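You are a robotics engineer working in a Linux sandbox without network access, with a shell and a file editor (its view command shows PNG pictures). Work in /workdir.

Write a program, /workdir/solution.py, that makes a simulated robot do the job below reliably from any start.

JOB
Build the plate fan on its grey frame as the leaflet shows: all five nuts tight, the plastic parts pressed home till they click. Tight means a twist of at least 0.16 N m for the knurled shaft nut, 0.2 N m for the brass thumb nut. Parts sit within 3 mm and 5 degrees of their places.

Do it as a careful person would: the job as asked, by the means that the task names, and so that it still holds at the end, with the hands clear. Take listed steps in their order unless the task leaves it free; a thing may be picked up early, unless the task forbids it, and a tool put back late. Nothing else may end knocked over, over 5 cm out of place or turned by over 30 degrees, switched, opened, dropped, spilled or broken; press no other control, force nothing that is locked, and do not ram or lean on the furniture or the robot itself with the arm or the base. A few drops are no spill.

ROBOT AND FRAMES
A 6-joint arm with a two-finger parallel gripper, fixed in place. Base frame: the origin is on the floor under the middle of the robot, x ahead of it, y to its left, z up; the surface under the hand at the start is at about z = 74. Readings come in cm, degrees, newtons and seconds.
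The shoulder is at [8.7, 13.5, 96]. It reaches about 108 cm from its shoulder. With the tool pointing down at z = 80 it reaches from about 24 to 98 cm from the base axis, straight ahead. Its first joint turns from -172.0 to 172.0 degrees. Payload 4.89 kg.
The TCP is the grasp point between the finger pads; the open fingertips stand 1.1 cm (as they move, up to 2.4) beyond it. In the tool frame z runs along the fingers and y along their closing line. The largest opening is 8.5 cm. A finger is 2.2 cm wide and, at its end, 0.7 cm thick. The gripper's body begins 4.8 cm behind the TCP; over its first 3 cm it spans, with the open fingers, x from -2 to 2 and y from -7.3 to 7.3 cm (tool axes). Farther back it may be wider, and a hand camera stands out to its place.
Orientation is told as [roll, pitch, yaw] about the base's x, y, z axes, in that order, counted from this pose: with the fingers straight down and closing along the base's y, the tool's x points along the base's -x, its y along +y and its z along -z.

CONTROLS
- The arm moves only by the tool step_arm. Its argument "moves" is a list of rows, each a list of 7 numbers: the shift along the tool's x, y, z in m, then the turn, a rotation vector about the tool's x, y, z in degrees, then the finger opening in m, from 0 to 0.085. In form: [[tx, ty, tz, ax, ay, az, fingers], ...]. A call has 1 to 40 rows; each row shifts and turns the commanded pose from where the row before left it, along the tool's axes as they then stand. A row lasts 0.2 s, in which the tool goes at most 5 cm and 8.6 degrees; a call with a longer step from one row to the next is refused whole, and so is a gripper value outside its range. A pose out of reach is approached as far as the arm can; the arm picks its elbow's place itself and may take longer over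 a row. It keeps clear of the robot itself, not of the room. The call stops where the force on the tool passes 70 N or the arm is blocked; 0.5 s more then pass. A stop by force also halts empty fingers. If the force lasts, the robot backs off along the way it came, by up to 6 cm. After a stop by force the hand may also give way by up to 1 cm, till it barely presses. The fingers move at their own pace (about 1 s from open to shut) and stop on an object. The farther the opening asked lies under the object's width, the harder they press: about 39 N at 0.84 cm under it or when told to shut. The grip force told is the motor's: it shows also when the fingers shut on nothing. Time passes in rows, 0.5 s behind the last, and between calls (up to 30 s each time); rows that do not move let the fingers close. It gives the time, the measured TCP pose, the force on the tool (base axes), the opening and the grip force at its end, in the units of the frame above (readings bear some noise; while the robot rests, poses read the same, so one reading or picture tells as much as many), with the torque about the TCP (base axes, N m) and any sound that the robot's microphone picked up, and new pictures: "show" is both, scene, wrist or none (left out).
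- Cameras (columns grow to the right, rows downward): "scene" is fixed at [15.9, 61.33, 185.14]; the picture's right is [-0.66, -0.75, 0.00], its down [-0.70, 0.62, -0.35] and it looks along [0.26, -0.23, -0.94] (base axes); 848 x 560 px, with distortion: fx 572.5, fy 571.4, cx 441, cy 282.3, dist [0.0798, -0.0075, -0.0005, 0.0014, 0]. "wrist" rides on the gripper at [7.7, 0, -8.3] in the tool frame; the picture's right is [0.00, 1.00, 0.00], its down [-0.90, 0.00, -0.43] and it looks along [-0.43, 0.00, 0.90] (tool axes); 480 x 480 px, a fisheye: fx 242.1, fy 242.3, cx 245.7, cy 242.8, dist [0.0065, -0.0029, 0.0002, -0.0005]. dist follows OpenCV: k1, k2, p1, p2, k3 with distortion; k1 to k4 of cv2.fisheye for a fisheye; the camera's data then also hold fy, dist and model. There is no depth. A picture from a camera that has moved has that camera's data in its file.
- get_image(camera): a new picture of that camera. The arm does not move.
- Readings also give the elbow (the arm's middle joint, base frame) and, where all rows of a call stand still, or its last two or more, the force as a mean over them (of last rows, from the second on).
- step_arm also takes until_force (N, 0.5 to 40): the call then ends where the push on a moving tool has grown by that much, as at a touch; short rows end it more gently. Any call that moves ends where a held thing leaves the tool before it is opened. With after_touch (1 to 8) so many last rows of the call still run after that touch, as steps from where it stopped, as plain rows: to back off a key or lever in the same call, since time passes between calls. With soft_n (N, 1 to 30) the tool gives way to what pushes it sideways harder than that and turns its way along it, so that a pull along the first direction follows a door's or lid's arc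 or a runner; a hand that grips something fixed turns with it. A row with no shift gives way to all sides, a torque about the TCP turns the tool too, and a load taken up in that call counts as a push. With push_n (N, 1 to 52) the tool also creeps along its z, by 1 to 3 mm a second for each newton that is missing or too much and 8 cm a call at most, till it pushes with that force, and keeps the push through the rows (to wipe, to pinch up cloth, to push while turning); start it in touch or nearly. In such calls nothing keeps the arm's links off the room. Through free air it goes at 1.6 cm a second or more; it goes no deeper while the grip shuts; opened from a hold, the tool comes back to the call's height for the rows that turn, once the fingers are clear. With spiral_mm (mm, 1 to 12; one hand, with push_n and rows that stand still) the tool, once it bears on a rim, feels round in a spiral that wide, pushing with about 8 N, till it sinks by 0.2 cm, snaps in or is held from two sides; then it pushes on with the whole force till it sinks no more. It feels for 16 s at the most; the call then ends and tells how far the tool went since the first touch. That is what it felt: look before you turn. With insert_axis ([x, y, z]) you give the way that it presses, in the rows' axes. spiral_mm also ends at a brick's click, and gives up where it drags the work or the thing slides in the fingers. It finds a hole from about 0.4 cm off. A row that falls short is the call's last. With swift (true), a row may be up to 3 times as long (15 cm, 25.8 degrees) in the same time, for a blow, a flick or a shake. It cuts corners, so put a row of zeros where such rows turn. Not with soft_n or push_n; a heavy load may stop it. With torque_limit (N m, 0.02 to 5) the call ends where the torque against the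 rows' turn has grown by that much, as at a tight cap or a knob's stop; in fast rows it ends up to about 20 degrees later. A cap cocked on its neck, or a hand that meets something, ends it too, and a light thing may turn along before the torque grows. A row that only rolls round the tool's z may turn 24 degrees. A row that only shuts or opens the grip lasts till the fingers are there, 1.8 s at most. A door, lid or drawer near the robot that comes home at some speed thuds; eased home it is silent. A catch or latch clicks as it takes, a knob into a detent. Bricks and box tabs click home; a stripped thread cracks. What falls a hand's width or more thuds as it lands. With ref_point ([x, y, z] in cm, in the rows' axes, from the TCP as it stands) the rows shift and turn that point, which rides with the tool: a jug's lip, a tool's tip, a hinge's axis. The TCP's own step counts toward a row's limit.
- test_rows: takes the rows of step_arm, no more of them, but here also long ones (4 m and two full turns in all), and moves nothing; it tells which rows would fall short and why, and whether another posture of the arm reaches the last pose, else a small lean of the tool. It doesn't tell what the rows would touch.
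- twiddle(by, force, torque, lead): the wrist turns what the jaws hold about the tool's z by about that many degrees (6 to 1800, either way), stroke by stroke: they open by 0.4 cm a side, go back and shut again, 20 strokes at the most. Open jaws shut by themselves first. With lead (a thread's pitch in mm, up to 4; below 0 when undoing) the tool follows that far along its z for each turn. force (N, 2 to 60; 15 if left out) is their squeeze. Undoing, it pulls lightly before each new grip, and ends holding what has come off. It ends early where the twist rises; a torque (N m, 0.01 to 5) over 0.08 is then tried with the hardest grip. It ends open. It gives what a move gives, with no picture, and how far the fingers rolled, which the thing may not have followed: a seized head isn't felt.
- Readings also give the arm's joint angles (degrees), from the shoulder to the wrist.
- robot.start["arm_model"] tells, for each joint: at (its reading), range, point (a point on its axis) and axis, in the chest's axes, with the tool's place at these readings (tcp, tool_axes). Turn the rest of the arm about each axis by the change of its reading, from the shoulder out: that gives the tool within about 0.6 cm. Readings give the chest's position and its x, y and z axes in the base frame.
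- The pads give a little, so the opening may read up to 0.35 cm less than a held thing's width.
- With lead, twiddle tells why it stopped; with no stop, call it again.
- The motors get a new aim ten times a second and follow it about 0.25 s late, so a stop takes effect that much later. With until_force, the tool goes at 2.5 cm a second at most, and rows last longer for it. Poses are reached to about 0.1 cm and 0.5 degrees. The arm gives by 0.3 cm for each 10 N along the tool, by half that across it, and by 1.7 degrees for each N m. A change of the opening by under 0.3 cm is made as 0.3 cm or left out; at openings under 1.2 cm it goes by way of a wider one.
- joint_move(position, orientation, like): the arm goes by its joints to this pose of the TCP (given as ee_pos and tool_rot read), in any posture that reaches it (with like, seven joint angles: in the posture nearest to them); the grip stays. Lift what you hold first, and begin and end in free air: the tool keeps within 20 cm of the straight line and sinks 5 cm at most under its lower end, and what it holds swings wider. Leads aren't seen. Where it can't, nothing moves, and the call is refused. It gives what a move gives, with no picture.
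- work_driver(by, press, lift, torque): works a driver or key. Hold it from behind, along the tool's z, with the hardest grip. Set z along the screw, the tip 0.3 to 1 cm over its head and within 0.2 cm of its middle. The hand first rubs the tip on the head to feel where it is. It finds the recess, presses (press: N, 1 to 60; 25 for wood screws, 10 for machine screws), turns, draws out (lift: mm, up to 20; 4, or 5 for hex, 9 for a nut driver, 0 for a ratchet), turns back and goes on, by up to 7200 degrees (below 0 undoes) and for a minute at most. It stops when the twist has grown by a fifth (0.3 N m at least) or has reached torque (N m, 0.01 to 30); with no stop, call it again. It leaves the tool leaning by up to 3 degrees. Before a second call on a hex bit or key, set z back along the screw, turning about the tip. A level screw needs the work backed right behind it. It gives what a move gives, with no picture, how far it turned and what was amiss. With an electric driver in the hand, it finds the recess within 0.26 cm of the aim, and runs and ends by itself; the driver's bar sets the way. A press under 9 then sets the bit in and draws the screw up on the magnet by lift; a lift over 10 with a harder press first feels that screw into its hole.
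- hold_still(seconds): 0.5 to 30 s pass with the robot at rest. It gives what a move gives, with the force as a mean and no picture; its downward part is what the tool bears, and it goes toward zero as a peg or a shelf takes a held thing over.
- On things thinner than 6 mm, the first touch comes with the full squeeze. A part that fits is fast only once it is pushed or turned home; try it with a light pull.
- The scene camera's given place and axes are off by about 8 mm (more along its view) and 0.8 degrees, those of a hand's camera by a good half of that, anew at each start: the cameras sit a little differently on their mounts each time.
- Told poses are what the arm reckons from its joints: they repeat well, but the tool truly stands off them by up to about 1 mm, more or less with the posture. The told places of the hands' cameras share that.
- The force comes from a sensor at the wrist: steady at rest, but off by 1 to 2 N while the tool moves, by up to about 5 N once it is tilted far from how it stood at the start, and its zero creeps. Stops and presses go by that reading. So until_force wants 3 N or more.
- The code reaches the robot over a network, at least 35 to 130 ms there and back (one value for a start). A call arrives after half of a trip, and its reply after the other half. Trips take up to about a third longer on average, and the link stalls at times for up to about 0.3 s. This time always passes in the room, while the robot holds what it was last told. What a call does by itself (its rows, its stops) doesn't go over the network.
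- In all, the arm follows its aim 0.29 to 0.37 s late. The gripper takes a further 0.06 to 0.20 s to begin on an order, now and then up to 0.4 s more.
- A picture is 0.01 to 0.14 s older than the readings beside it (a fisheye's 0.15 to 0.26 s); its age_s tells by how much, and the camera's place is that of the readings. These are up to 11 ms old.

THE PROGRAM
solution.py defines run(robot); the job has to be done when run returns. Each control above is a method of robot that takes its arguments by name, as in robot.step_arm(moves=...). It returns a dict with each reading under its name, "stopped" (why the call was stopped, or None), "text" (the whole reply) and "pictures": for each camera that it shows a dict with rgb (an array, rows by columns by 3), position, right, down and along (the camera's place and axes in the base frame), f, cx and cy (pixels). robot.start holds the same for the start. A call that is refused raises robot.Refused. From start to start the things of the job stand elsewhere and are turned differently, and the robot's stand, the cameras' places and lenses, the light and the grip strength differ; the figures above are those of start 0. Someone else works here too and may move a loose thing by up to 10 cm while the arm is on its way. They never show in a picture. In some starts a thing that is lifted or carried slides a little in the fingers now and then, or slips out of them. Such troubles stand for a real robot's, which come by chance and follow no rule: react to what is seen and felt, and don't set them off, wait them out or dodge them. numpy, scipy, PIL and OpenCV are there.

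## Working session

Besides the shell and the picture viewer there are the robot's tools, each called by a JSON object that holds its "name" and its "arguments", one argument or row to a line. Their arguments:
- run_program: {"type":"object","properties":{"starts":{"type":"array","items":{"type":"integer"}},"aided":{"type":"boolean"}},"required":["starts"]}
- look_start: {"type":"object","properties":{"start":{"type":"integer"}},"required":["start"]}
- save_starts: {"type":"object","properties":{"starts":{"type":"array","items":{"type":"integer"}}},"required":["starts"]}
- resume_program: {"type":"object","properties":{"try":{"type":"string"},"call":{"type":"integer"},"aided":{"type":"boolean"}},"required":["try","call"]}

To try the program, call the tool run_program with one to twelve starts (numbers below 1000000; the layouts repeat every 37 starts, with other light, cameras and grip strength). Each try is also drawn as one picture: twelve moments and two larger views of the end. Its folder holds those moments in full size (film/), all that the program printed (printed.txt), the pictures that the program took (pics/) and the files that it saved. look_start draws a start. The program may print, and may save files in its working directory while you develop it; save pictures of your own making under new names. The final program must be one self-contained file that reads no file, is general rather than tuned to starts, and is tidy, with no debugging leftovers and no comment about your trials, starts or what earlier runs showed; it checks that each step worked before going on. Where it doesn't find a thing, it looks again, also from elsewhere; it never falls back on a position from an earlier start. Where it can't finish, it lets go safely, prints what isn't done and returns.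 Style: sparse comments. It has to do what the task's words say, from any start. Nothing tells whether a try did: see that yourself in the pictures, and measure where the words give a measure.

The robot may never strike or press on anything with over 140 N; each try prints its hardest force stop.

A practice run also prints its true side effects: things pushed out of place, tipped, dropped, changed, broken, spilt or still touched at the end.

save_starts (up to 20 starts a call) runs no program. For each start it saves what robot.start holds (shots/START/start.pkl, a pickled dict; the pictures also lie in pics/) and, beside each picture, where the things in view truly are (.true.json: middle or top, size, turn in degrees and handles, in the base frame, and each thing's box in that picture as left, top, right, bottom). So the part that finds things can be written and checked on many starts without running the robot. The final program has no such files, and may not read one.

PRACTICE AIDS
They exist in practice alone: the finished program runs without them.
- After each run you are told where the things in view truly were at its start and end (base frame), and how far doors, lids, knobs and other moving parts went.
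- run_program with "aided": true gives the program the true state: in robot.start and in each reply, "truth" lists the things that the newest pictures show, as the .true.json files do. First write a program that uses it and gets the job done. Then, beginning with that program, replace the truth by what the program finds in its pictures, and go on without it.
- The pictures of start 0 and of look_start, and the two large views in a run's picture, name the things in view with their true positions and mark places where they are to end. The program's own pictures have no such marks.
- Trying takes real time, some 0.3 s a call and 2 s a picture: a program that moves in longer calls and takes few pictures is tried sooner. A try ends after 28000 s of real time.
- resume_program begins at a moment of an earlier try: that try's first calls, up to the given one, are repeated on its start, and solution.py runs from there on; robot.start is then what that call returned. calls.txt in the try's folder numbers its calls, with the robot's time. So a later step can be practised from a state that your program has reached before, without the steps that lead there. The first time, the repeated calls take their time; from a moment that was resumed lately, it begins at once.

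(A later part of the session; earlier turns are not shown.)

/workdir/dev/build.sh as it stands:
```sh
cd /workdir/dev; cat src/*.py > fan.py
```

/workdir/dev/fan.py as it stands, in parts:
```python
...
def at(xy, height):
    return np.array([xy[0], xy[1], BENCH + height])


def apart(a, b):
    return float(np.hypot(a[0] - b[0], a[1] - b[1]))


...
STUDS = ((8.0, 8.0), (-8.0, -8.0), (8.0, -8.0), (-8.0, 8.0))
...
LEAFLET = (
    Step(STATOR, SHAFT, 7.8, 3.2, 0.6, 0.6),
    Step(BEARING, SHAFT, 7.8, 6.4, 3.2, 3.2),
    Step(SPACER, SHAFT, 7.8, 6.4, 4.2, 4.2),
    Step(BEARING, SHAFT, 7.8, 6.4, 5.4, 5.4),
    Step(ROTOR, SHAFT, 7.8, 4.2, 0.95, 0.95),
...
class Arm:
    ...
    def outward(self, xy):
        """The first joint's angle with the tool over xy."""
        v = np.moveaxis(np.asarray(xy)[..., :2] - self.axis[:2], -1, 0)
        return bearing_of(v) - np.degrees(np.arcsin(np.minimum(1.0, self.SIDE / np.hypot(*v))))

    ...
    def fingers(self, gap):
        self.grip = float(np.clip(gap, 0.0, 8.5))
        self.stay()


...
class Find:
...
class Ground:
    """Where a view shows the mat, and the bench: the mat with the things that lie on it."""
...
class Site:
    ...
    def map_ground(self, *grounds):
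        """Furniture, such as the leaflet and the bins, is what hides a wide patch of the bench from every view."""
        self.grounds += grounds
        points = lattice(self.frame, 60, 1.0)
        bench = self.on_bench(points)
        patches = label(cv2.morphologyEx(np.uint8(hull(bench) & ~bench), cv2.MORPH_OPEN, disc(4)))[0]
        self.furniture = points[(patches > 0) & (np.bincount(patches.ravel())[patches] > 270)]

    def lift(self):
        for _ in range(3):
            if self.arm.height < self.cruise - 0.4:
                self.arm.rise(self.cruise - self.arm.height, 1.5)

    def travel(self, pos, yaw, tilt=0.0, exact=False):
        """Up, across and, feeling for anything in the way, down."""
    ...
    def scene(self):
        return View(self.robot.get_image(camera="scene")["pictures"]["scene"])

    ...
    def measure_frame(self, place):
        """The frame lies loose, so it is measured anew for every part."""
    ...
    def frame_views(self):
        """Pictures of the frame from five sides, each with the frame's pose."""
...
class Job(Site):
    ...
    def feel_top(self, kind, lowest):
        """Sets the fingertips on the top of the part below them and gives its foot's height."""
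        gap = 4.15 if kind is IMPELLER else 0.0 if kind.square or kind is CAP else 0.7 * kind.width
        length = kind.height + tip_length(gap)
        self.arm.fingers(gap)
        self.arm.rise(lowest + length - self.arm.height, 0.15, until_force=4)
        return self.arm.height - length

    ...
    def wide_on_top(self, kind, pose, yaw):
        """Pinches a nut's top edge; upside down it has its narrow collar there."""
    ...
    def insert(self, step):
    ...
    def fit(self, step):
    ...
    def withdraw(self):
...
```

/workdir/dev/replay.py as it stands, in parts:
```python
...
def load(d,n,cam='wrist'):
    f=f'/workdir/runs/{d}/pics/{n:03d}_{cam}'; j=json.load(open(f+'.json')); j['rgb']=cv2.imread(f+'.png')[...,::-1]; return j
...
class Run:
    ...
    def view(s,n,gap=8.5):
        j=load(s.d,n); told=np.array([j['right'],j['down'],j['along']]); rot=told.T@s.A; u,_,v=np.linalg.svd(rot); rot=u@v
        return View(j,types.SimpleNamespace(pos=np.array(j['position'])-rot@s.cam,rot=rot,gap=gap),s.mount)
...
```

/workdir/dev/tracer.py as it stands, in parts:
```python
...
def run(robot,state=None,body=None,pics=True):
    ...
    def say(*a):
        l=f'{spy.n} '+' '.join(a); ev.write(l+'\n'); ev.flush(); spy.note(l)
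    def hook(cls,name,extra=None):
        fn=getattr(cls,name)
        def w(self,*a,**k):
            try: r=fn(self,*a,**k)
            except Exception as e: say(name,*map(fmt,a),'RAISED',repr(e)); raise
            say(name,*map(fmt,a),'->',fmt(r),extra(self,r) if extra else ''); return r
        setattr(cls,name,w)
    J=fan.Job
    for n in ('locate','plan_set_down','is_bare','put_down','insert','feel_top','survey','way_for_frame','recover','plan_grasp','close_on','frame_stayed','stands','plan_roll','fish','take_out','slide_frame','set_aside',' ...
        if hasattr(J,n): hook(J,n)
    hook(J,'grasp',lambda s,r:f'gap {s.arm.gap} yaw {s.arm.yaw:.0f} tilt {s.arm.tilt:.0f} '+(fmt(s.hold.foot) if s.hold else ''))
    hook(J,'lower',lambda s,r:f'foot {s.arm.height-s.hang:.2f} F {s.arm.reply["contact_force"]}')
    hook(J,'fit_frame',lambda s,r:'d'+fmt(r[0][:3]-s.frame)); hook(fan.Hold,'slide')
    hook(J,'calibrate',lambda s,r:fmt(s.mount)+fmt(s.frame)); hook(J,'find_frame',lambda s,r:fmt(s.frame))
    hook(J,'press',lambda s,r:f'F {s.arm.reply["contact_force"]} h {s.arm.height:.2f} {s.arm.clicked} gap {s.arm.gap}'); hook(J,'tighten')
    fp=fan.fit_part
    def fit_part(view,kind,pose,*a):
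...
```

```bash
cd /workdir/dev; python3 - <<'E' > /tmp/xy.txt
from replay import *
v=Run('040_start304').view(1393); print(f'{v.tcp[0]:.1f},{v.tcp[1]:.1f}')
E
cat /tmp/xy.txt; sed -i "s/'set_aside','take_off_seat')/'set_aside','take_off_seat','wide_on_top')/" tracer.py; cat > ../solution.py <<E
import sys; sys.path.insert(0,'/workdir/dev')
import tracer, fan, numpy as np
def run(robot):
    def body(j,say):
        j.mount=np.array([-0.44,-3.66,-10.33,0.27,-0.27,0.36]); j.frame=np.array([58.25,32.4,-1.3]); j.fitted=list(fan.LEAFLET[:17]); j.arm.grip=3.4
        j.lift(); j.measure_frame(fan.STUDS[1]); say('frame',str(j.frame))
        j.map_ground(fan.Ground(j.scene(),j.frame,75))
        j.map_ground(*[fan.Ground(v,j.frame,45) for v,_ in j.frame_views()])
        j.upset.add(fan.THUMB); j.loose=[fan.Find(fan.THUMB,($(cat /tmp/xy.txt),0.0),1.0)]
        conf=j.confirm
        def confirm(kind):
            for f in j.loose:
                if min(fan.apart(f.pose,p) for p in ((37.4,44.6),(51.1,53.2)))<1.5: f.likeness=min(f.likeness,0.4)
            return conf(kind)
        j.confirm=confirm
        j.fit(fan.LEAFLET[17]); j.withdraw()
    tracer.run(robot,body=body,pics=False)
E
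```

```text
46.5,68.4
```

{"name": "resume_program", "arguments": {
  "try": "040_start304",
  "call": 1294
}}

```text
start 304: the program ran to its end; ended at 3136 s after 125 calls; force stops 0; side effects: none; picture: runs/041_start304/film.png
truly, at the start (base frame, cm): plate fan frame middle [61.4, 32.3, 79.5], turned -1.0 degrees; small stator middle [55.3, -12.4, 75.2], turned -128.0 degrees; sealed bearing middle [52.1, 10.9, 74.5], turned -19.0 degrees; sealed bearing middle [42.2, 16.4, 74.5], turned -126.0 degrees; brass spacer middle [50.5, 61.5, 74.6], turned 84.0 degrees; small rotor middle [51.5, 4.0, 76.9], turned -90.0 degrees; guard sleeve middle [72.6, 45.8, 75.8], turned 44.0 degrees; guard sleeve middle [70.5, 73.8, 75.8], turned 34.0 degrees; guard sleeve middle [48.4, 67.6, 75.8], turned 102.0 degrees; guard sleeve middle [41.9, 59.1, 75.8], turned -113.0 degrees; small wire guard middle [63.5, 60.0, 76.5], turned -90.0 degrees; knurled shaft nut middle [49.9, 17.2, 74.8], turned 15.0 degrees; blue impeller middle [69.4, 9.2, 75.6], turned -86.0 degrees; white nose cap middle [43.1, 4.9, 75.0], turned -166.0 degrees; terminal block middle [48.7, 47.6, 75.1], turned -155.0 degrees; small capacitor middle [44.5, 40.7, 75.3], turned 86.0 degrees
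truly, at the end (base frame, cm): plate fan frame middle [61.3, 32.4, 79.5], turned -1.0 degrees; small rotor middle [58.3, 32.4, 77.8], turned -81.0 degrees; guard sleeve middle [66.4, 40.2, 81.4], turned -37.0 degrees; guard sleeve middle [50.4, 40.7, 81.4], turned 138.0 degrees; guard sleeve middle [50.0, 24.6, 81.4], turned 51.0 degrees; guard sleeve middle [66.0, 24.2, 81.4], turned -174.0 degrees; small wire guard middle [58.3, 32.4, 82.5], turned -91.0 degrees; blue impeller middle [58.3, 32.3, 79.1], turned -87.0 degrees; white nose cap middle [58.3, 32.4, 81.7], turned -107.0 degrees; terminal cover middle [71.2, 32.1, 76.4], turned 179.0 degrees; brass thumb nut middle [66.4, 40.3, 84.3], turned 113.0 degrees; brass thumb nut middle [37.4, 44.6, 74.8], turned 21.0 degrees; brass thumb nut middle [50.0, 24.7, 84.3], turned 92.0 degrees; brass thumb nut middle [51.2, 52.8, 74.7], turned -118.0 degrees
real 459s
```

```bash
cd /workdir; cp dev/fan_v10.py solution.py; grep -v fit_frame runs/041_start304/events.txt | cut -c1-210
```

```text
3 frame [58.1858597  32.47350172 -1.62571911]
28 fit_part thumb nut d(-0.04 -0.04 0.00) 0.85
29 plan_grasp thumb nut (46.56 68.46 0.00) -> G((46.56 68.46 2.68) 50.00 0 2.40) 
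37 feel_top thumb nut -0.50 -> -0.44 
37 stands thumb nut (46.56 68.46 0.00) view -> False 
37 locate thumb nut -> (thumb nut~(2.50 2.58)1.50 (46.54 68.48 0.00)) 
38 plan_roll thumb nut~(2.50 2.58)1.50 (46.54 68.48 0.00) -> G((45.50 68.48 2.75) 0.00 -30 2.58) 
42 is_bare (48.18 56.45 74.00) 2.79 -> True 
42 plan_set_down thumb nut~(2.50 2.58)1.50 (46.54 68.48 0.00) G((45.50 68.48 2.75) 0.00 -30 2.58) True -> G((50.18 56.36 2.29) -2.64 60 2.58) 
51 close_on thumb nut~(2.50 2.58)1.50 G((45.50 68.48 2.75) 0.00 -30 2.58) -> True 
53 grasp thumb nut~(2.50 2.58)1.50 (46.54 68.48 0.00) G((45.50 68.48 2.75) 0.00 -30 2.58) -> True gap 2.45 yaw -0 tilt -30 (0.50 -0.00 2.94)
60 put_down G((50.18 56.36 2.29) -2.64 60 2.58) -> True 
62 fit_part thumb nut d(0.17 0.04 0.00) 0.15
62 locate thumb nut -> (thumb nut~(1.95 2.50)1.78 (47.97 56.65 354.00)) 
63 plan_roll thumb nut~(1.95 2.50)1.78 (47.97 56.65 354.00) -> G((46.66 56.78 2.76) 354.00 -30 2.50) 
66 is_bare (43.18 49.45 74.00) 2.58 -> True 
66 plan_set_down thumb nut~(1.95 2.50)1.78 (47.97 56.65 354.00) G((46.66 56.78 2.76) 354.00 -30 2.50) True -> G((44.60 50.67 2.29) 40.65 60 2.50) 
74 close_on thumb nut~(1.95 2.50)1.78 G((46.66 56.78 2.76) 354.00 -30 2.50) -> True 
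76 grasp thumb nut~(1.95 2.50)1.78 (47.97 56.65 354.00) G((46.66 56.78 2.76) 354.00 -30 2.50) -> True gap 2.42 yaw -6 tilt -30 (0.21 0.00 3.04)
83 put_down G((44.60 50.67 2.29) 40.65 60 2.50) -> True 
85 fit_part thumb nut d(-0.02 -0.00 0.00) 0.94
86 plan_grasp thumb nut (43.46 49.71 0.00) -> G((43.46 49.71 2.68) 50.00 0 2.40) 
92 feel_top thumb nut -0.50 -> -0.00 
96 close_on thumb nut G((43.46 49.71 3.58) 50.00 0.00 2.40) -> True 
97 wide_on_top thumb nut (43.46 49.71 0.00) 50.00 -> True 
97 stands thumb nut (43.46 49.71 0.00) view -> True 
97 locate thumb nut -> (thumb nut (43.46 49.71 0.00)) 
98 plan_grasp thumb nut (43.46 49.71 0.00) -> G((43.46 49.71 2.68) 50.00 0 2.40) 
105 fit_part thumb nut d(-0.06 -0.07 0.00) 0.72
107 close_on thumb nut G((43.46 49.71 2.68) 50.00 0 2.40) -> True 
109 grasp thumb nut (43.46 49.71 0.00) G((43.46 49.71 2.68) 50.00 0 2.40) -> True gap 2.45 yaw 50 tilt 0 (0.04 0.00 2.71)
114 slide view -> 0 
114 frame_stayed view (-8.00 -8.00) -> True 
116 lower thumb nut@(-8.0, -8.0) -> True foot 10.20 F [-2.6, -1.6, 6.6]
116 insert thumb nut@(-8.0, -8.0) -> True 
122 feel_top thumb nut 9.15 -> 9.60 
122 tighten thumb nut@(-8.0, -8.0) -> None 
123 DONE thumb nut@(-8.0, -8.0) real 458s cpu 5s
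```

```bash
cd /workdir; cat > solution.py <<'E'
import sys; sys.path.insert(0,'/workdir/dev')
import fan, numpy as np
def run(robot):
    j=fan.Job(robot)
    nut=[q for q in robot.start.get('truth',[]) if 'shaft nut' in q['name']]
    kind,xy=(fan.NUT,nut[0]['centre']) if nut else (fan.THUMB,(46.56,68.46))
    for off in (0.0,0.15):
        pose=np.array([xy[0]+off*0.7,xy[1]-off*0.7,0.0]); yaw=j.arm.outward(pose)
        j.arm.fingers(4.2); j.travel(fan.at(pose,5.5),yaw,exact=True)
        print(kind.name,off,'feel',round(j.feel_top(kind,-0.5),2),'wide',j.wide_on_top(kind,pose,yaw))
    j.lift()
E
```

```text
(no output)
```

{"name": "resume_program", "arguments": {
  "try": "040_start304",
  "call": 1294
}}

```text
start 304: the program ran to its end; ended at 2798 s after 32 calls; force stops 0; side effects: none; picture: runs/042_start304/film.png
truly, at the start (base frame, cm): plate fan frame middle [61.4, 32.3, 79.5], turned -1.0 degrees; small stator middle [55.3, -12.4, 75.2], turned -128.0 degrees; sealed bearing middle [52.1, 10.9, 74.5], turned -19.0 degrees; sealed bearing middle [42.2, 16.4, 74.5], turned -126.0 degrees; brass spacer middle [50.5, 61.5, 74.6], turned 84.0 degrees; small rotor middle [51.5, 4.0, 76.9], turned -90.0 degrees; guard sleeve middle [72.6, 45.8, 75.8], turned 44.0 degrees; guard sleeve middle [70.5, 73.8, 75.8], turned 34.0 degrees; guard sleeve middle [48.4, 67.6, 75.8], turned 102.0 degrees; guard sleeve middle [41.9, 59.1, 75.8], turned -113.0 degrees; small wire guard middle [63.5, 60.0, 76.5], turned -90.0 degrees; knurled shaft nut middle [49.9, 17.2, 74.8], turned 15.0 degrees; blue impeller middle [69.4, 9.2, 75.6], turned -86.0 degrees; white nose cap middle [43.1, 4.9, 75.0], turned -166.0 degrees; terminal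 block middle [48.7, 47.6, 75.1], turned -155.0 degrees; small capacitor middle [44.5, 40.7, 75.3], turned 86.0 degrees
truly, at the end (base frame, cm): plate fan frame middle [61.3, 32.4, 79.5], turned -1.0 degrees; small rotor middle [58.3, 32.4, 77.8], turned -81.0 degrees; guard sleeve middle [66.5, 40.2, 81.4], turned -37.0 degrees; guard sleeve middle [50.4, 40.7, 81.4], turned 138.0 degrees; guard sleeve middle [50.1, 24.6, 81.4], turned 51.0 degrees; guard sleeve middle [66.1, 24.2, 81.4], turned -174.0 degrees; small wire guard middle [58.3, 32.4, 82.5], turned -91.0 degrees; blue impeller middle [58.3, 32.3, 79.1], turned -87.0 degrees; white nose cap middle [58.3, 32.4, 81.7], turned -107.0 degrees; terminal cover middle [71.2, 32.1, 76.4], turned 179.0 degrees; brass thumb nut middle [66.4, 40.3, 84.3], turned 113.0 degrees; brass thumb nut middle [37.4, 44.6, 74.8], turned 21.0 degrees; brass thumb nut middle [46.7, 68.4, 74.7], turned 66.0 degrees; brass thumb nut middle [51.1, 53.2, 74.8], turned -119.0 degrees
thumb nut 0.0 feel -0.5 wide False
thumb nut 0.15 feel -0.08 wide False
```

{"name": "run_program", "arguments": {
  "starts": [304],
  "aided": true
}}

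```text
start 304: the program ran to its end; ended at 53 s after 28 calls; force stops 0; side effects: none; picture: runs/043_start304/film.png
truly, at the start (base frame, cm): plate fan frame middle [61.4, 32.3, 79.5], turned -1.0 degrees; small stator middle [55.3, -12.4, 75.2], turned -128.0 degrees; sealed bearing middle [52.1, 10.9, 74.5], turned -19.0 degrees; sealed bearing middle [42.2, 16.4, 74.5], turned -126.0 degrees; brass spacer middle [50.5, 61.5, 74.6], turned 84.0 degrees; small rotor middle [51.5, 4.0, 76.9], turned -90.0 degrees; guard sleeve middle [72.6, 45.8, 75.8], turned 44.0 degrees; guard sleeve middle [70.5, 73.8, 75.8], turned 34.0 degrees; guard sleeve middle [48.4, 67.6, 75.8], turned 102.0 degrees; guard sleeve middle [41.9, 59.1, 75.8], turned -113.0 degrees; small wire guard middle [63.5, 60.0, 76.5], turned -90.0 degrees; knurled shaft nut middle [49.9, 17.2, 74.8], turned 15.0 degrees; blue impeller middle [69.4, 9.2, 75.6], turned -86.0 degrees; white nose cap middle [43.1, 4.9, 75.0], turned -166.0 degrees; terminal block middle [48.7, 47.6, 75.1], turned -155.0 degrees; small capacitor middle [44.5, 40.7, 75.3], turned 86.0 degrees
truly, at the end (base frame, cm): plate fan frame middle [61.4, 32.3, 79.5], turned -1.0 degrees; small stator middle [55.3, -12.4, 75.2], turned -128.0 degrees; sealed bearing middle [52.1, 10.9, 74.5], turned -19.0 degrees; sealed bearing middle [42.2, 16.4, 74.5], turned -126.0 degrees; brass spacer middle [50.5, 61.5, 74.6], turned 84.0 degrees; small rotor middle [51.5, 4.0, 76.9], turned -90.0 degrees; guard sleeve middle [72.6, 45.8, 75.8], turned 44.0 degrees; guard sleeve middle [70.5, 73.8, 75.8], turned 34.0 degrees; guard sleeve middle [48.4, 67.6, 75.8], turned 102.0 degrees; guard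 sleeve middle [41.9, 59.1, 75.8], turned -113.0 degrees; small wire guard middle [63.5, 60.0, 76.5], turned -90.0 degrees; knurled shaft nut middle [49.9, 17.1, 74.8], turned 16.0 degrees; blue impeller middle [69.4, 9.2, 75.6], turned -86.0 degrees; white nose cap middle [43.1, 4.9, 75.0], turned -166.0 degrees; terminal block middle [48.7, 47.6, 75.1], turned -155.0 degrees; small capacitor middle [44.5, 40.7, 75.3], turned 86.0 degrees
shaft nut 0.0 feel -0.01 wide True
shaft nut 0.15 feel -0.03 wide True
```

```bash
cd /workdir/dev; sh build.sh; cp fan.py ../solution.py; cp fan.py fan_v11.py
```

```text
(no output)
```

```bash
cd /workdir; cmp solution.py dev/fan_v11.py && python3 -c "import ast;ast.parse(open('solution.py').read());print('ok')"; grep -cE "open\(|pickle|truth|sys\.path" solution.py
```

```text
ok
0
```

{"name": "run_program", "arguments": {
  "starts": [305,306,307,308,309,310,311,312,313,314]
}}

```text
start 305: the program ran to its end; ended at 2912 s after 1087 calls; force stops 0; side effects: none; picture: runs/044_start305/film.png
truly, at the start (base frame, cm): plate fan frame middle [71.3, 53.0, 79.5], turned -91.0 degrees; small stator middle [48.1, 28.4, 75.2], turned 127.0 degrees; sealed bearing middle [55.3, 51.8, 74.5], turned -12.0 degrees; sealed bearing middle [43.7, 78.2, 74.5], turned -130.0 degrees; brass spacer middle [55.3, 32.1, 74.6], turned -162.0 degrees; small rotor middle [56.8, 24.4, 76.9], turned -93.0 degrees; guard sleeve middle [47.6, 50.6, 75.8], turned -88.0 degrees; guard sleeve middle [58.1, 66.0, 75.8], turned 73.0 degrees; guard sleeve middle [49.5, 78.5, 75.8], turned 135.0 degrees; guard sleeve middle [54.8, 62.5, 75.8], turned 169.0 degrees; small wire guard middle [68.6, 79.0, 76.5], turned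 -87.0 degrees; knurled shaft nut middle [46.2, 18.0, 74.8], turned 127.0 degrees; blue impeller middle [70.9, 29.8, 75.6], turned -92.0 degrees; white nose cap middle [56.5, 11.4, 75.0], turned 144.0 degrees; terminal block middle [64.2, 19.3, 75.1], turned 27.0 degrees; small capacitor middle [47.3, 84.5, 75.3], turned -54.0 degrees
truly, at the end (base frame, cm): plate fan frame middle [65.2, 45.9, 79.5], turned -83.0 degrees; small rotor middle [64.7, 48.9, 77.8], turned -103.0 degrees; guard sleeve middle [71.7, 58.0, 81.4], turned 109.0 degrees; guard sleeve middle [57.9, 40.1, 81.4], turned 41.0 degrees; guard sleeve middle [73.7, 42.0, 81.4], turned -172.0 degrees; guard sleeve middle [55.8, 55.9, 81.4], turned 116.0 degrees; small wire guard middle [64.8, 49.0, 82.5], turned 7.0 degrees; blue impeller middle [64.7, 48.8, 79.1], turned -102.0 degrees; white nose cap middle [64.7, 48.9, 81.8], turned 143.0 degrees; terminal cover middle [66.4, 36.1, 76.4], turned -83.0 degrees; brass thumb nut middle [73.7, 42.1, 84.3], turned -165.0 degrees; brass thumb nut middle [57.8, 40.1, 84.3], turned -138.0 degrees; brass thumb nut middle [55.8, 55.9, 84.3], turned -28.0 degrees; brass thumb nut middle [71.7, 58.0, 84.3], turned -68.0 degrees; plate fan leaflet middle [98.9, 53.1, 87.3], turned -72.0 degrees
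The fan is built.

start 306: the program ran to its end; ended at 2886 s after 1054 calls; force stops 0; side effects: none; picture: runs/044_start306/film.png
truly, at the start (base frame, cm): plate fan frame middle [51.5, 37.4, 79.5], turned 2.0 degrees; small stator middle [47.8, 17.2, 75.2], turned 174.0 degrees; sealed bearing middle [46.3, 55.3, 74.5], turned -134.0 degrees; sealed bearing middle [37.5, 60.8, 74.5], turned 69.0 degrees; brass spacer middle [37.7, 73.8, 74.6], turned 55.0 degrees; small rotor middle [39.0, -5.2, 76.9], turned -169.0 degrees; guard sleeve middle [45.9, 83.7, 75.8], turned -74.0 degrees; guard sleeve middle [51.4, 76.4, 75.8], turned -15.0 degrees; guard sleeve middle [44.6, 65.4, 75.8], turned 146.0 degrees; guard sleeve middle [34.5, 87.0, 75.8], turned 153.0 degrees; small wire guard middle [67.1, 66.1, 76.5], turned 32.0 degrees; knurled shaft nut middle [58.9, 19.8, 74.8], turned -11.0 degrees; blue impeller middle [60.5, 9.4, 75.6], turned -90.0 degrees; white nose cap middle [48.9, -9.2, 75.0], turned 69.0 degrees; terminal block middle [59.5, -8.0, 75.1], turned -89.0 degrees; small capacitor middle [51.1, 62.9, 75.3], turned -32.0 degrees
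truly, at the end (base frame, cm): plate fan frame middle [51.3, 37.4, 79.5], turned 1.0 degrees; small rotor middle [48.3, 37.3, 77.8], turned -57.0 degrees; guard sleeve middle [40.1, 45.2, 81.4], turned -64.0 degrees; guard sleeve middle [40.4, 29.2, 81.4], turned 98.0 degrees; guard sleeve middle [56.4, 29.5, 81.4], turned -160.0 degrees; small wire guard middle [48.2, 37.4, 82.5], turned -89.0 degrees; blue impeller middle [48.3, 37.2, 79.1], turned -89.0 degrees; white nose cap middle [48.3, 37.3, 81.7], turned 100.0 degrees; terminal cover middle [61.2, 37.7, 76.4], turned -179.0 degrees; brass thumb nut middle [40.0, 45.1, 84.3], turned 177.0 degrees; brass thumb nut middle [56.4, 29.6, 84.3], turned -161.0 degrees; brass thumb nut middle [40.4, 29.2, 84.3], turned 108.0 degrees; brass thumb nut middle [56.0, 45.5, 84.3], turned 61.0 degrees
The fan is built.

start 307: the program ran to its end; ended at 2910 s after 1129 calls; force stops 0; side effects: none; picture: runs/044_start307/film.png
truly, at the start (base frame, cm): plate fan frame middle [51.0, 48.9, 79.5], turned -90.0 degrees; small stator middle [31.6, 48.6, 75.2], turned 158.0 degrees; sealed bearing middle [31.5, 59.8, 74.5], turned -162.0 degrees; sealed bearing middle [35.1, 12.5, 74.5], turned 105.0 degrees; brass spacer middle [64.6, 43.3, 74.6], turned 19.0 degrees; small rotor middle [43.0, 19.3, 76.9], turned -95.0 degrees; guard sleeve middle [41.5, 71.6, 75.8], turned -60.0 degrees; guard sleeve middle [33.8, 54.6, 75.8], turned 12.0 degrees; guard sleeve middle [29.6, 79.7, 75.8], turned -156.0 degrees; guard sleeve middle [41.0, 66.6, 75.8], turned -161.0 degrees; small wire guard middle [58.5, 75.3, 76.5], turned 84.0 degrees; knurled shaft nut middle [29.7, 67.9, 74.8],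 turned 0.0 degrees; blue impeller middle [62.7, 24.6, 75.6], turned -81.0 degrees; white nose cap middle [35.1, 20.7, 75.0], turned -90.0 degrees; terminal block middle [28.6, 20.0, 75.1], turned 105.0 degrees; small capacitor middle [35.7, 70.9, 75.3], turned 0.0 degrees
truly, at the end (base frame, cm): plate fan frame middle [50.7, 49.0, 79.5], turned -91.0 degrees; small rotor middle [50.9, 52.1, 77.8], turned -105.0 degrees; guard sleeve middle [43.1, 60.3, 81.4], turned -31.0 degrees; guard sleeve middle [42.7, 44.3, 81.4], turned -69.0 degrees; guard sleeve middle [58.7, 44.0, 81.4], turned 33.0 degrees; guard sleeve middle [59.0, 60.0, 81.4], turned -122.0 degrees; small wire guard middle [50.9, 52.2, 82.5], turned 179.0 degrees; blue impeller middle [50.9, 52.0, 79.1], turned -91.0 degrees; white nose cap middle [50.9, 52.1, 81.7], turned 122.0 degrees; terminal cover middle [50.5, 39.1, 76.4], turned -91.0 degrees; brass thumb nut middle [42.6, 44.3, 84.3], turned 123.0 degrees; brass thumb nut middle [58.6, 43.9, 84.3], turned -38.0 degrees; brass thumb nut middle [59.0, 59.9, 84.3], turned -109.0 degrees; brass thumb nut middle [43.0, 60.3, 84.3], turned 93.0 degrees; plate fan leaflet middle [81.8, 58.9, 87.3], turned -89.0 degrees
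The fan is built.

start 308: the program ran to its end; ended at 3393 s after 1319 calls; force stops 0; side effects: none; picture: runs/044_start308/film.png
truly, at the start (base frame, cm): plate fan frame middle [66.0, 48.9, 79.5], turned -90.0 degrees; small stator middle [49.5, 11.7, 75.2], turned -124.0 degrees; sealed bearing middle [47.3, 64.9, 74.5], turned -65.0 degrees; sealed bearing middle [45.9, 41.7, 74.5], turned 112.0 degrees; brass spacer middle [80.5, 48.2, 74.6], turned 110.0 degrees; small rotor middle [58.2, 24.8, 76.9], turned -91.0 degrees; guard sleeve middle [46.1, 73.2, 75.8], turned -3.0 degrees; guard sleeve middle [51.3, 90.4, 75.8], turned 119.0 degrees; guard sleeve middle [50.1, 85.6, 75.8], turned -155.0 degrees; guard sleeve middle [54.5, 84.5, 75.8], turned -88.0 degrees; small wire guard middle [66.6, 74.2, 76.5], turned -88.0 degrees; knurled shaft nut middle [51.2, 19.7, 74.8], turned -127.0 degrees; blue impeller middle [73.1, 25.4, 75.6], turned -79.0 degrees; white nose cap middle [59.0, 10.0, 75.0], turned 160.0 degrees; terminal block middle [45.2, 29.1, 75.1], turned 11.0 degrees; small capacitor middle [50.7, 52.8, 75.3], turned 173.0 degrees
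truly, at the end (base frame, cm): plate fan frame middle [64.5, 45.7, 79.5], turned -88.0 degrees; small rotor middle [64.4, 48.7, 77.8], turned -102.0 degrees; guard sleeve middle [56.7, 40.6, 81.4], turned -167.0 degrees; guard sleeve middle [72.6, 41.1, 81.4], turned 156.0 degrees; guard sleeve middle [72.2, 57.0, 81.4], turned -126.0 degrees; guard sleeve middle [56.3, 56.6, 81.4], turned 12.0 degrees; small wire guard middle [64.5, 48.8, 82.5], turned 92.0 degrees; blue impeller middle [64.4, 48.6, 79.1], turned -90.0 degrees; white nose cap middle [64.4, 48.8, 81.8], turned 160.0 degrees; terminal cover middle [64.8, 35.8, 76.4], turned -88.0 degrees; brass thumb nut middle [72.6, 41.0, 84.3], turned -7.0 degrees; brass thumb nut middle [56.2, 56.6, 84.3], turned -173.0 degrees; brass thumb nut middle [56.6, 40.6, 84.3], turned 54.0 degrees; brass thumb nut middle [72.2, 57.0, 84.3], turned 81.0 degrees; plate fan leaflet middle [97.3, 48.9, 87.3], turned -79.0 degrees
The fan is built.

start 309: the program ran to its end; ended at 3830 s after 1498 calls; force stops 0; side effects: none; picture: runs/044_start309/film.png
truly, at the start (base frame, cm): plate fan frame middle [62.6, 29.8, 79.5], turned -89.0 degrees; small stator middle [43.6, -3.8, 75.2], turned -60.0 degrees; sealed bearing middle [76.8, 28.1, 74.5], turned 15.0 degrees; sealed bearing middle [45.8, 28.7, 74.5], turned -96.0 degrees; brass spacer middle [47.8, 66.5, 74.6], turned -40.0 degrees; small rotor middle [52.7, -9.5, 76.9], turned -100.0 degrees; guard sleeve middle [38.6, 57.4, 75.8], turned 1.0 degrees; guard sleeve middle [50.8, 47.1, 75.8], turned 140.0 degrees; guard sleeve middle [55.3, 69.7, 75.8], turned -74.0 degrees; guard sleeve middle [49.7, 57.7, 75.8], turned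 179.0 degrees; small wire guard middle [65.2, 54.6, 76.5], turned -92.0 degrees; knurled shaft nut middle [47.4, 5.6, 74.8], turned -67.0 degrees; blue impeller middle [61.9, 7.3, 75.6], turned -85.0 degrees; white nose cap middle [62.7, -6.8, 75.0], turned 130.0 degrees; terminal block middle [40.8, 28.2, 75.1], turned -128.0 degrees; small capacitor middle [43.3, 20.4, 75.3], turned 122.0 degrees
truly, at the end (base frame, cm): plate fan frame middle [62.5, 29.8, 79.5], turned -89.0 degrees; small rotor middle [62.5, 32.9, 77.8], turned -70.0 degrees; guard sleeve middle [70.4, 41.0, 81.4], turned -178.0 degrees; guard sleeve middle [70.5, 25.0, 81.4], turned 170.0 degrees; guard sleeve middle [54.5, 24.8, 81.4], turned -125.0 degrees; guard sleeve middle [54.4, 40.9, 81.4], turned 139.0 degrees; small wire guard middle [62.4, 32.9, 82.5], turned -90.0 degrees; blue impeller middle [62.6, 32.9, 79.1], turned -5.0 degrees; white nose cap middle [62.5, 32.9, 81.7], turned 151.0 degrees; terminal cover middle [62.6, 19.9, 76.4], turned 91.0 degrees; brass thumb nut middle [54.5, 24.8, 84.3], turned 145.0 degrees; brass thumb nut middle [70.5, 25.0, 84.3], turned 77.0 degrees; brass thumb nut middle [70.4, 41.0, 84.3], turned -113.0 degrees; brass thumb nut middle [54.4, 40.8, 84.3], turned 75.0 degrees; plate fan leaflet middle [91.2, 34.4, 87.3], turned -93.0 degrees
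The fan is built.

start 310: the program ran to its end; ended at 3269 s after 1182 calls; force stops 0; side effects: none; picture: runs/044_start310/film.png
truly, at the start (base frame, cm): plate fan frame middle [64.3, -47.8, 79.5], turned -134.0 degrees; small stator middle [51.5, -24.8, 75.2], turned 110.0 degrees; sealed bearing middle [48.2, -40.0, 74.5], turned 37.0 degrees; sealed bearing middle [40.0, -47.7, 74.5], turned -61.0 degrees; brass spacer middle [67.6, -10.1, 74.6], turned 115.0 degrees; small rotor middle [34.3, -55.1, 76.9], turned 174.0 degrees; guard sleeve middle [77.4, -5.4, 75.8], turned -148.0 degrees; guard sleeve middle [83.4, -4.8, 75.8], turned -111.0 degrees; guard sleeve middle [93.4, -1.0, 75.8], turned -30.0 degrees; guard sleeve middle [65.6, -26.9, 75.8], turned -173.0 degrees; small wire guard middle [85.6, -22.2, 76.5], turned 133.0 degrees; knurled shaft nut middle [44.3, -43.3, 74.8], turned -65.0 degrees; blue impeller middle [49.8, -67.0, 75.6], turned -133.0 degrees; white nose cap middle [36.0, -72.1, 75.0], turned 136.0 degrees; terminal block middle [41.1, -59.4, 75.1], turned -105.0 degrees; small capacitor middle [78.8, -37.4, 75.3], turned 24.0 degrees
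truly, at the end (base frame, cm): plate fan frame middle [64.3, -47.7, 79.5], turned -134.0 degrees; small rotor middle [66.5, -45.5, 77.8], turned 147.0 degrees; guard sleeve middle [66.2, -34.2, 81.4], turned 58.0 degrees; guard sleeve middle [66.7, -56.8, 81.4], turned -165.0 degrees; guard sleeve middle [55.2, -45.7, 81.4], turned -64.0 degrees; small wire guard middle [66.5, -45.5, 82.5], turned 136.0 degrees; blue impeller middle [66.4, -45.7, 79.1], turned -106.0 degrees; white nose cap middle [66.5, -45.5, 81.7], turned 172.0 degrees; terminal cover middle [57.5, -54.9, 76.4], turned -134.0 degrees; brass thumb nut middle [66.2, -34.2, 84.3], turned -75.0 degrees; brass thumb nut middle [55.1, -45.7, 84.3], turned -115.0 degrees; brass thumb nut middle [66.7, -56.8, 84.3], turned 148.0 degrees; brass thumb nut middle [77.8, -45.3, 84.3], turned -155.0 degrees; plate fan leaflet middle [82.6, -68.6, 87.3], turned -151.0 degrees
The fan is built.

start 311: the program ran to its end; ended at 3100 s after 1131 calls; force stops 0; side effects: none; picture: runs/044_start311/film.png
truly, at the start (base frame, cm): plate fan frame middle [54.5, 39.8, 79.5], turned -90.0 degrees; small stator middle [37.8, 14.6, 75.2], turned -155.0 degrees; sealed bearing middle [37.0, 53.7, 74.5], turned 69.0 degrees; sealed bearing middle [35.1, 23.6, 74.5], turned -43.0 degrees; brass spacer middle [38.5, 63.8, 74.6], turned -128.0 degrees; small rotor middle [44.3, 4.0, 76.9], turned -66.0 degrees; guard sleeve middle [37.8, 47.8, 75.8], turned -163.0 degrees; guard sleeve middle [39.4, 68.9, 75.8], turned -6.0 degrees; guard sleeve middle [39.6, 74.0, 75.8], turned -175.0 degrees; guard sleeve middle [44.9, 66.0, 75.8], turned -78.0 degrees; small wire guard middle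 [59.1, 68.5, 76.5], turned -73.0 degrees; knurled shaft nut middle [39.7, 32.4, 74.8], turned 91.0 degrees; blue impeller middle [64.5, 12.1, 75.6], turned -94.0 degrees; white nose cap middle [60.9, -10.1, 75.0], turned -158.0 degrees; terminal block middle [45.2, 15.6, 75.1], turned 127.0 degrees; small capacitor middle [46.2, 90.4, 75.3], turned -40.0 degrees
truly, at the end (base frame, cm): plate fan frame middle [54.3, 39.8, 79.5], turned -90.0 degrees; small rotor middle [54.4, 42.9, 77.8], turned -80.0 degrees; guard sleeve middle [46.3, 34.9, 81.4], turned -56.0 degrees; guard sleeve middle [62.3, 34.8, 81.4], turned 124.0 degrees; guard sleeve middle [46.4, 50.9, 81.4], turned -128.0 degrees; small wire guard middle [54.4, 42.9, 82.5], turned -90.0 degrees; blue impeller middle [54.4, 42.8, 79.1], turned -95.0 degrees; white nose cap middle [54.4, 42.9, 81.8], turned -137.0 degrees; terminal cover middle [54.3, 29.9, 76.4], turned -90.0 degrees; brass thumb nut middle [62.4, 50.8, 84.3], turned 91.0 degrees; brass thumb nut middle [46.4, 50.9, 84.3], turned 51.0 degrees; brass thumb nut middle [46.3, 34.9, 84.3], turned 23.0 degrees; brass thumb nut middle [62.3, 34.8, 84.3], turned -69.0 degrees; plate fan leaflet middle [85.7, 40.6, 87.3], turned -90.0 degrees
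The fan is built.

start 312: the program ran to its end; ended at 3099 s after 1191 calls; force stops 0; side effects: none; picture: runs/044_start312/film.png
truly, at the start (base frame, cm): plate fan frame middle [55.2, 33.7, 79.5], turned -91.0 degrees; small stator middle [47.5, 6.9, 75.2], turned 88.0 degrees; sealed bearing middle [46.6, 57.5, 74.5], turned -66.0 degrees; sealed bearing middle [44.6, 14.9, 74.5], turned 169.0 degrees; brass spacer middle [32.4, 44.2, 74.6], turned -170.0 degrees; small rotor middle [38.9, -4.3, 76.9], turned -86.0 degrees; guard sleeve middle [68.7, 44.3, 75.8], turned -49.0 degrees; guard sleeve middle [39.0, 23.7, 75.8], turned -19.0 degrees; guard sleeve middle [36.2, 67.0, 75.8], turned 45.0 degrees; guard sleeve middle [50.9, 65.2, 75.8], turned 86.0 degrees; small wire guard middle [66.9, 59.7, 76.5], turned 7.0 degrees; knurled shaft nut middle [39.5, 17.2, 74.8], turned 67.0 degrees; blue impeller middle [59.8, 7.6, 75.6], turned -93.0 degrees; white nose cap middle [74.3, -13.0, 75.0], turned -34.0 degrees; terminal block middle [71.6, 17.8, 75.1], turned -158.0 degrees; small capacitor middle [45.3, 66.9, 75.3], turned 70.0 degrees
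truly, at the end (base frame, cm): plate fan frame middle [55.1, 33.7, 79.5], turned -91.0 degrees; small rotor middle [55.2, 36.8, 77.8], turned 93.0 degrees; guard sleeve middle [47.1, 29.0, 81.4], turned 121.0 degrees; guard sleeve middle [63.3, 44.7, 81.4], turned -129.0 degrees; guard sleeve middle [47.3, 45.0, 81.4], turned -136.0 degrees; guard sleeve middle [63.1, 28.8, 81.4], turned 35.0 degrees; small wire guard middle [55.2, 36.9, 82.5], turned -1.0 degrees; blue impeller middle [55.2, 36.7, 79.1], turned -84.0 degrees; white nose cap middle [55.2, 36.8, 81.7], turned -14.0 degrees; terminal cover middle [55.0, 23.8, 76.4], turned 89.0 degrees; brass thumb nut middle [47.1, 29.0, 84.3], turned -112.0 degrees; brass thumb nut middle [63.1, 28.7, 84.3], turned -80.0 degrees; brass thumb nut middle [47.3, 45.0, 84.3], turned -65.0 degrees; brass thumb nut middle [63.3, 44.7, 84.3], turned -108.0 degrees; plate fan leaflet middle [85.8, 26.6, 87.3], turned -91.0 degrees
The fan is built.

start 313: the program ran to its end; ended at 2835 s after 1039 calls; force stops 0; side effects: none; picture: runs/044_start313/film.png
truly, at the start (base frame, cm): plate fan frame middle [56.1, 39.6, 79.5], turned -98.0 degrees; small stator middle [32.3, 16.2, 75.2], turned -3.0 degrees; sealed bearing middle [28.3, 40.2, 74.5], turned 6.0 degrees; sealed bearing middle [39.8, 28.1, 74.5], turned 144.0 degrees; brass spacer middle [41.0, 38.9, 74.6], turned -176.0 degrees; small rotor middle [36.5, -6.7, 76.9], turned -177.0 degrees; guard sleeve middle [39.6, 22.4, 75.8], turned 67.0 degrees; guard sleeve middle [37.6, 66.4, 75.8], turned 148.0 degrees; guard sleeve middle [47.2, 81.1, 75.8], turned 27.0 degrees; guard sleeve middle [32.6, 39.0, 75.8], turned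 -177.0 degrees; small wire guard middle [49.9, 66.0, 76.5], turned -85.0 degrees; knurled shaft nut middle [40.0, 44.7, 74.8], turned 152.0 degrees; blue impeller middle [52.8, 16.0, 75.6], turned -91.0 degrees; white nose cap middle [56.1, 3.6, 75.0], turned -71.0 degrees; terminal block middle [48.1, 0.4, 75.1], turned 10.0 degrees; small capacitor middle [42.0, 90.6, 75.3], turned 126.0 degrees
truly, at the end (base frame, cm): plate fan frame middle [56.1, 39.8, 79.5], turned -98.0 degrees; small rotor middle [56.5, 42.9, 77.8], turned -114.0 degrees; guard sleeve middle [47.5, 36.1, 81.4], turned 19.0 degrees; guard sleeve middle [49.7, 52.0, 81.4], turned 61.0 degrees; guard sleeve middle [65.5, 49.8, 81.4], turned 87.0 degrees; guard sleeve middle [63.4, 33.9, 81.4], turned -5.0 degrees; small wire guard middle [56.5, 42.9, 82.5], turned -98.0 degrees; blue impeller middle [56.5, 42.8, 79.1], turned -98.0 degrees; white nose cap middle [56.5, 42.9, 81.8], turned -69.0 degrees; terminal cover middle [54.7, 30.0, 76.4], turned -98.0 degrees; brass thumb nut middle [65.5, 49.8, 84.3], turned 92.0 degrees; brass thumb nut middle [49.6, 51.9, 84.3], turned -131.0 degrees; brass thumb nut middle [63.3, 33.9, 84.3], turned 0.0 degrees; brass thumb nut middle [47.5, 36.0, 84.3], turned -32.0 degrees; plate fan leaflet middle [85.8, 35.0, 87.3], turned -74.0 degrees
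The fan is built.

start 314: the program ran to its end; ended at 3224 s after 1274 calls; force stops 0; side effects: none; picture: runs/044_start314/film.png
truly, at the start (base frame, cm): plate fan frame middle [55.2, 33.8, 79.5], turned -97.0 degrees; small stator middle [46.6, 3.7, 75.2], turned -4.0 degrees; sealed bearing middle [40.0, 41.5, 74.5], turned 123.0 degrees; sealed bearing middle [37.3, 14.6, 74.5], turned 84.0 degrees; brass spacer middle [72.0, 41.0, 74.6], turned 33.0 degrees; small rotor middle [36.5, 3.5, 76.9], turned -9.0 degrees; guard sleeve middle [35.2, 63.9, 75.8], turned 125.0 degrees; guard sleeve middle [41.3, 70.3, 75.8], turned 174.0 degrees; guard sleeve middle [68.9, 73.5, 75.8], turned -33.0 degrees; guard sleeve middle [43.0, 51.6, 75.8], turned 168.0 degrees; small wire guard middle [59.3, 60.8, 76.5], turned -88.0 degrees; knurled shaft nut middle [37.0, 33.0, 74.8], turned -108.0 degrees; blue impeller middle [61.4, 7.3, 75.6], turned -101.0 degrees; white nose cap middle [54.9, -9.6, 75.0], turned -73.0 degrees; terminal block middle [44.3, 11.1, 75.1], turned -51.0 degrees; small capacitor middle [35.8, 25.1, 75.3], turned 124.0 degrees
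truly, at the end (base frame, cm): plate fan frame middle [55.2, 33.8, 79.5], turned -96.0 degrees; small rotor middle [55.6, 36.8, 77.8], turned -165.0 degrees; guard sleeve middle [48.5, 45.7, 81.4], turned 118.0 degrees; guard sleeve middle [46.8, 29.8, 81.4], turned 85.0 degrees; guard sleeve middle [62.6, 28.0, 81.4], turned 162.0 degrees; small wire guard middle [55.6, 36.9, 82.5], turned -96.0 degrees; blue impeller middle [55.6, 36.7, 79.1], turned -97.0 degrees; white nose cap middle [55.6, 36.9, 81.8], turned -49.0 degrees; terminal cover middle [54.1, 23.9, 76.4], turned -96.0 degrees; brass thumb nut middle [64.4, 43.9, 84.3], turned -82.0 degrees; brass thumb nut middle [62.6, 28.0, 84.3], turned 58.0 degrees; brass thumb nut middle [46.7, 29.8, 84.3], turned 95.0 degrees; brass thumb nut middle [48.5, 45.7, 84.3], turned -173.0 degrees; plate fan leaflet middle [90.4, 33.8, 87.3], turned -106.0 degrees
The fan is built.
```

```bash
cd /workdir; cmp solution.py runs/044_start305/solution.py && echo same; python3 - <<'E'
import glob,json,cv2,numpy as np
T=[]
for d in sorted(glob.glob('runs/044_start*')):
    ns=sorted(int(f.split('/')[-1].split('_')[0]) for f in glob.glob(d+'/pics/*_wrist.json'))
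    z=[json.load(open(f'{d}/pics/{n:03d}_wrist.json'))['position'][2] for n in ns]
    run=0;b=[]
    for n,h in list(zip(ns,z))+[(0,0)]:
        if abs(h-104)<0.45: run+=1
        else:
            if run>=4: b.append(round(run/5))
            run=0
    print(d[-3:],'looks round the frame beyond the 20 planned:',sum(b)-20)
    im=cv2.imread(d+'/film.png'); c=cv2.resize(im[600:,:],(800,250),interpolation=cv2.INTER_AREA); cv2.putText(c,d[-3:],(4,22),0,.8,(0,255,255),2); T.append(c)
cv2.imwrite('/tmp/end.png',np.vstack([np.hstack(T[i:i+2]) for i in range(0,10,2)]))
E
grep -n "#" solution.py | cut -c1-150
```

```text
same
305 looks round the frame beyond the 20 planned: 0
306 looks round the frame beyond the 20 planned: 0
307 looks round the frame beyond the 20 planned: 0
308 looks round the frame beyond the 20 planned: 0
309 looks round the frame beyond the 20 planned: 17
310 looks round the frame beyond the 20 planned: 0
311 looks round the frame beyond the 20 planned: 2
312 looks round the frame beyond the 20 planned: 0
313 looks round the frame beyond the 20 planned: 0
314 looks round the frame beyond the 20 planned: 0
11:SAFE = 13.0           # the frame and the parts all stand lower than this
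12:WRIST_ROOM = 6.8      # the radius of the wrist's joints, with some to spare
69:    top: float        # height of the face that the camera measures
70:    face: tuple       # (half size, colour) from the outside in; a half size is a radius or (along, across)
71:    rims: tuple       # half sizes of the face's outer and inner edge
72:    tint: tuple       # colour direction in which the face differs from what lies round it
73:    width: float      # between the fingers
74:    tips: float       # height of the fingertips when they hold it
75:    bulk: float       # radius of all of it
76:    dome: float = 0.0     # how far it rises over that face
77:    upright: object = None    # for a part that has tumbled, its kind when it stands,
78:    feet: tuple = ()          # and the directions in which its foot may point
124:# The frame's own axes: the origin under the shaft, x toward the terminal box.
133:    clear: float          # heights of the part's foot: just over what it goes onto,
134:    snug: float           # where the close fit begins,
135:    rest: float           # where it comes to rest,
136:    home: float           # and when it is pressed or screwed home
138:    pitch: float = 0.0    # mm
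139:    twist: float = 0.0    # N m
228:        skirt = 0.55 if kind is IMPELLER and foot else 2.55    # things sink this deep between the fitted blades
518:    # A low side that faces the camera would blur into the edge above it.
666:    rival: float = 0.0    # by how much another kind fits that place better
790:    if apart(before[0][1], after[0][1]) > 0.8:    # against a frame that has moved, all that lies round it seems new
1391:        if self.holding() and grasp.tilt > 50:    # the wrist stays high on the way
1489:            # On its own seat a part hardly shows as new, so the fingers feel for it there.
1501:            # By the ring's wall the fingers have no room, so the frame is slid till the part lies between two spokes.
```

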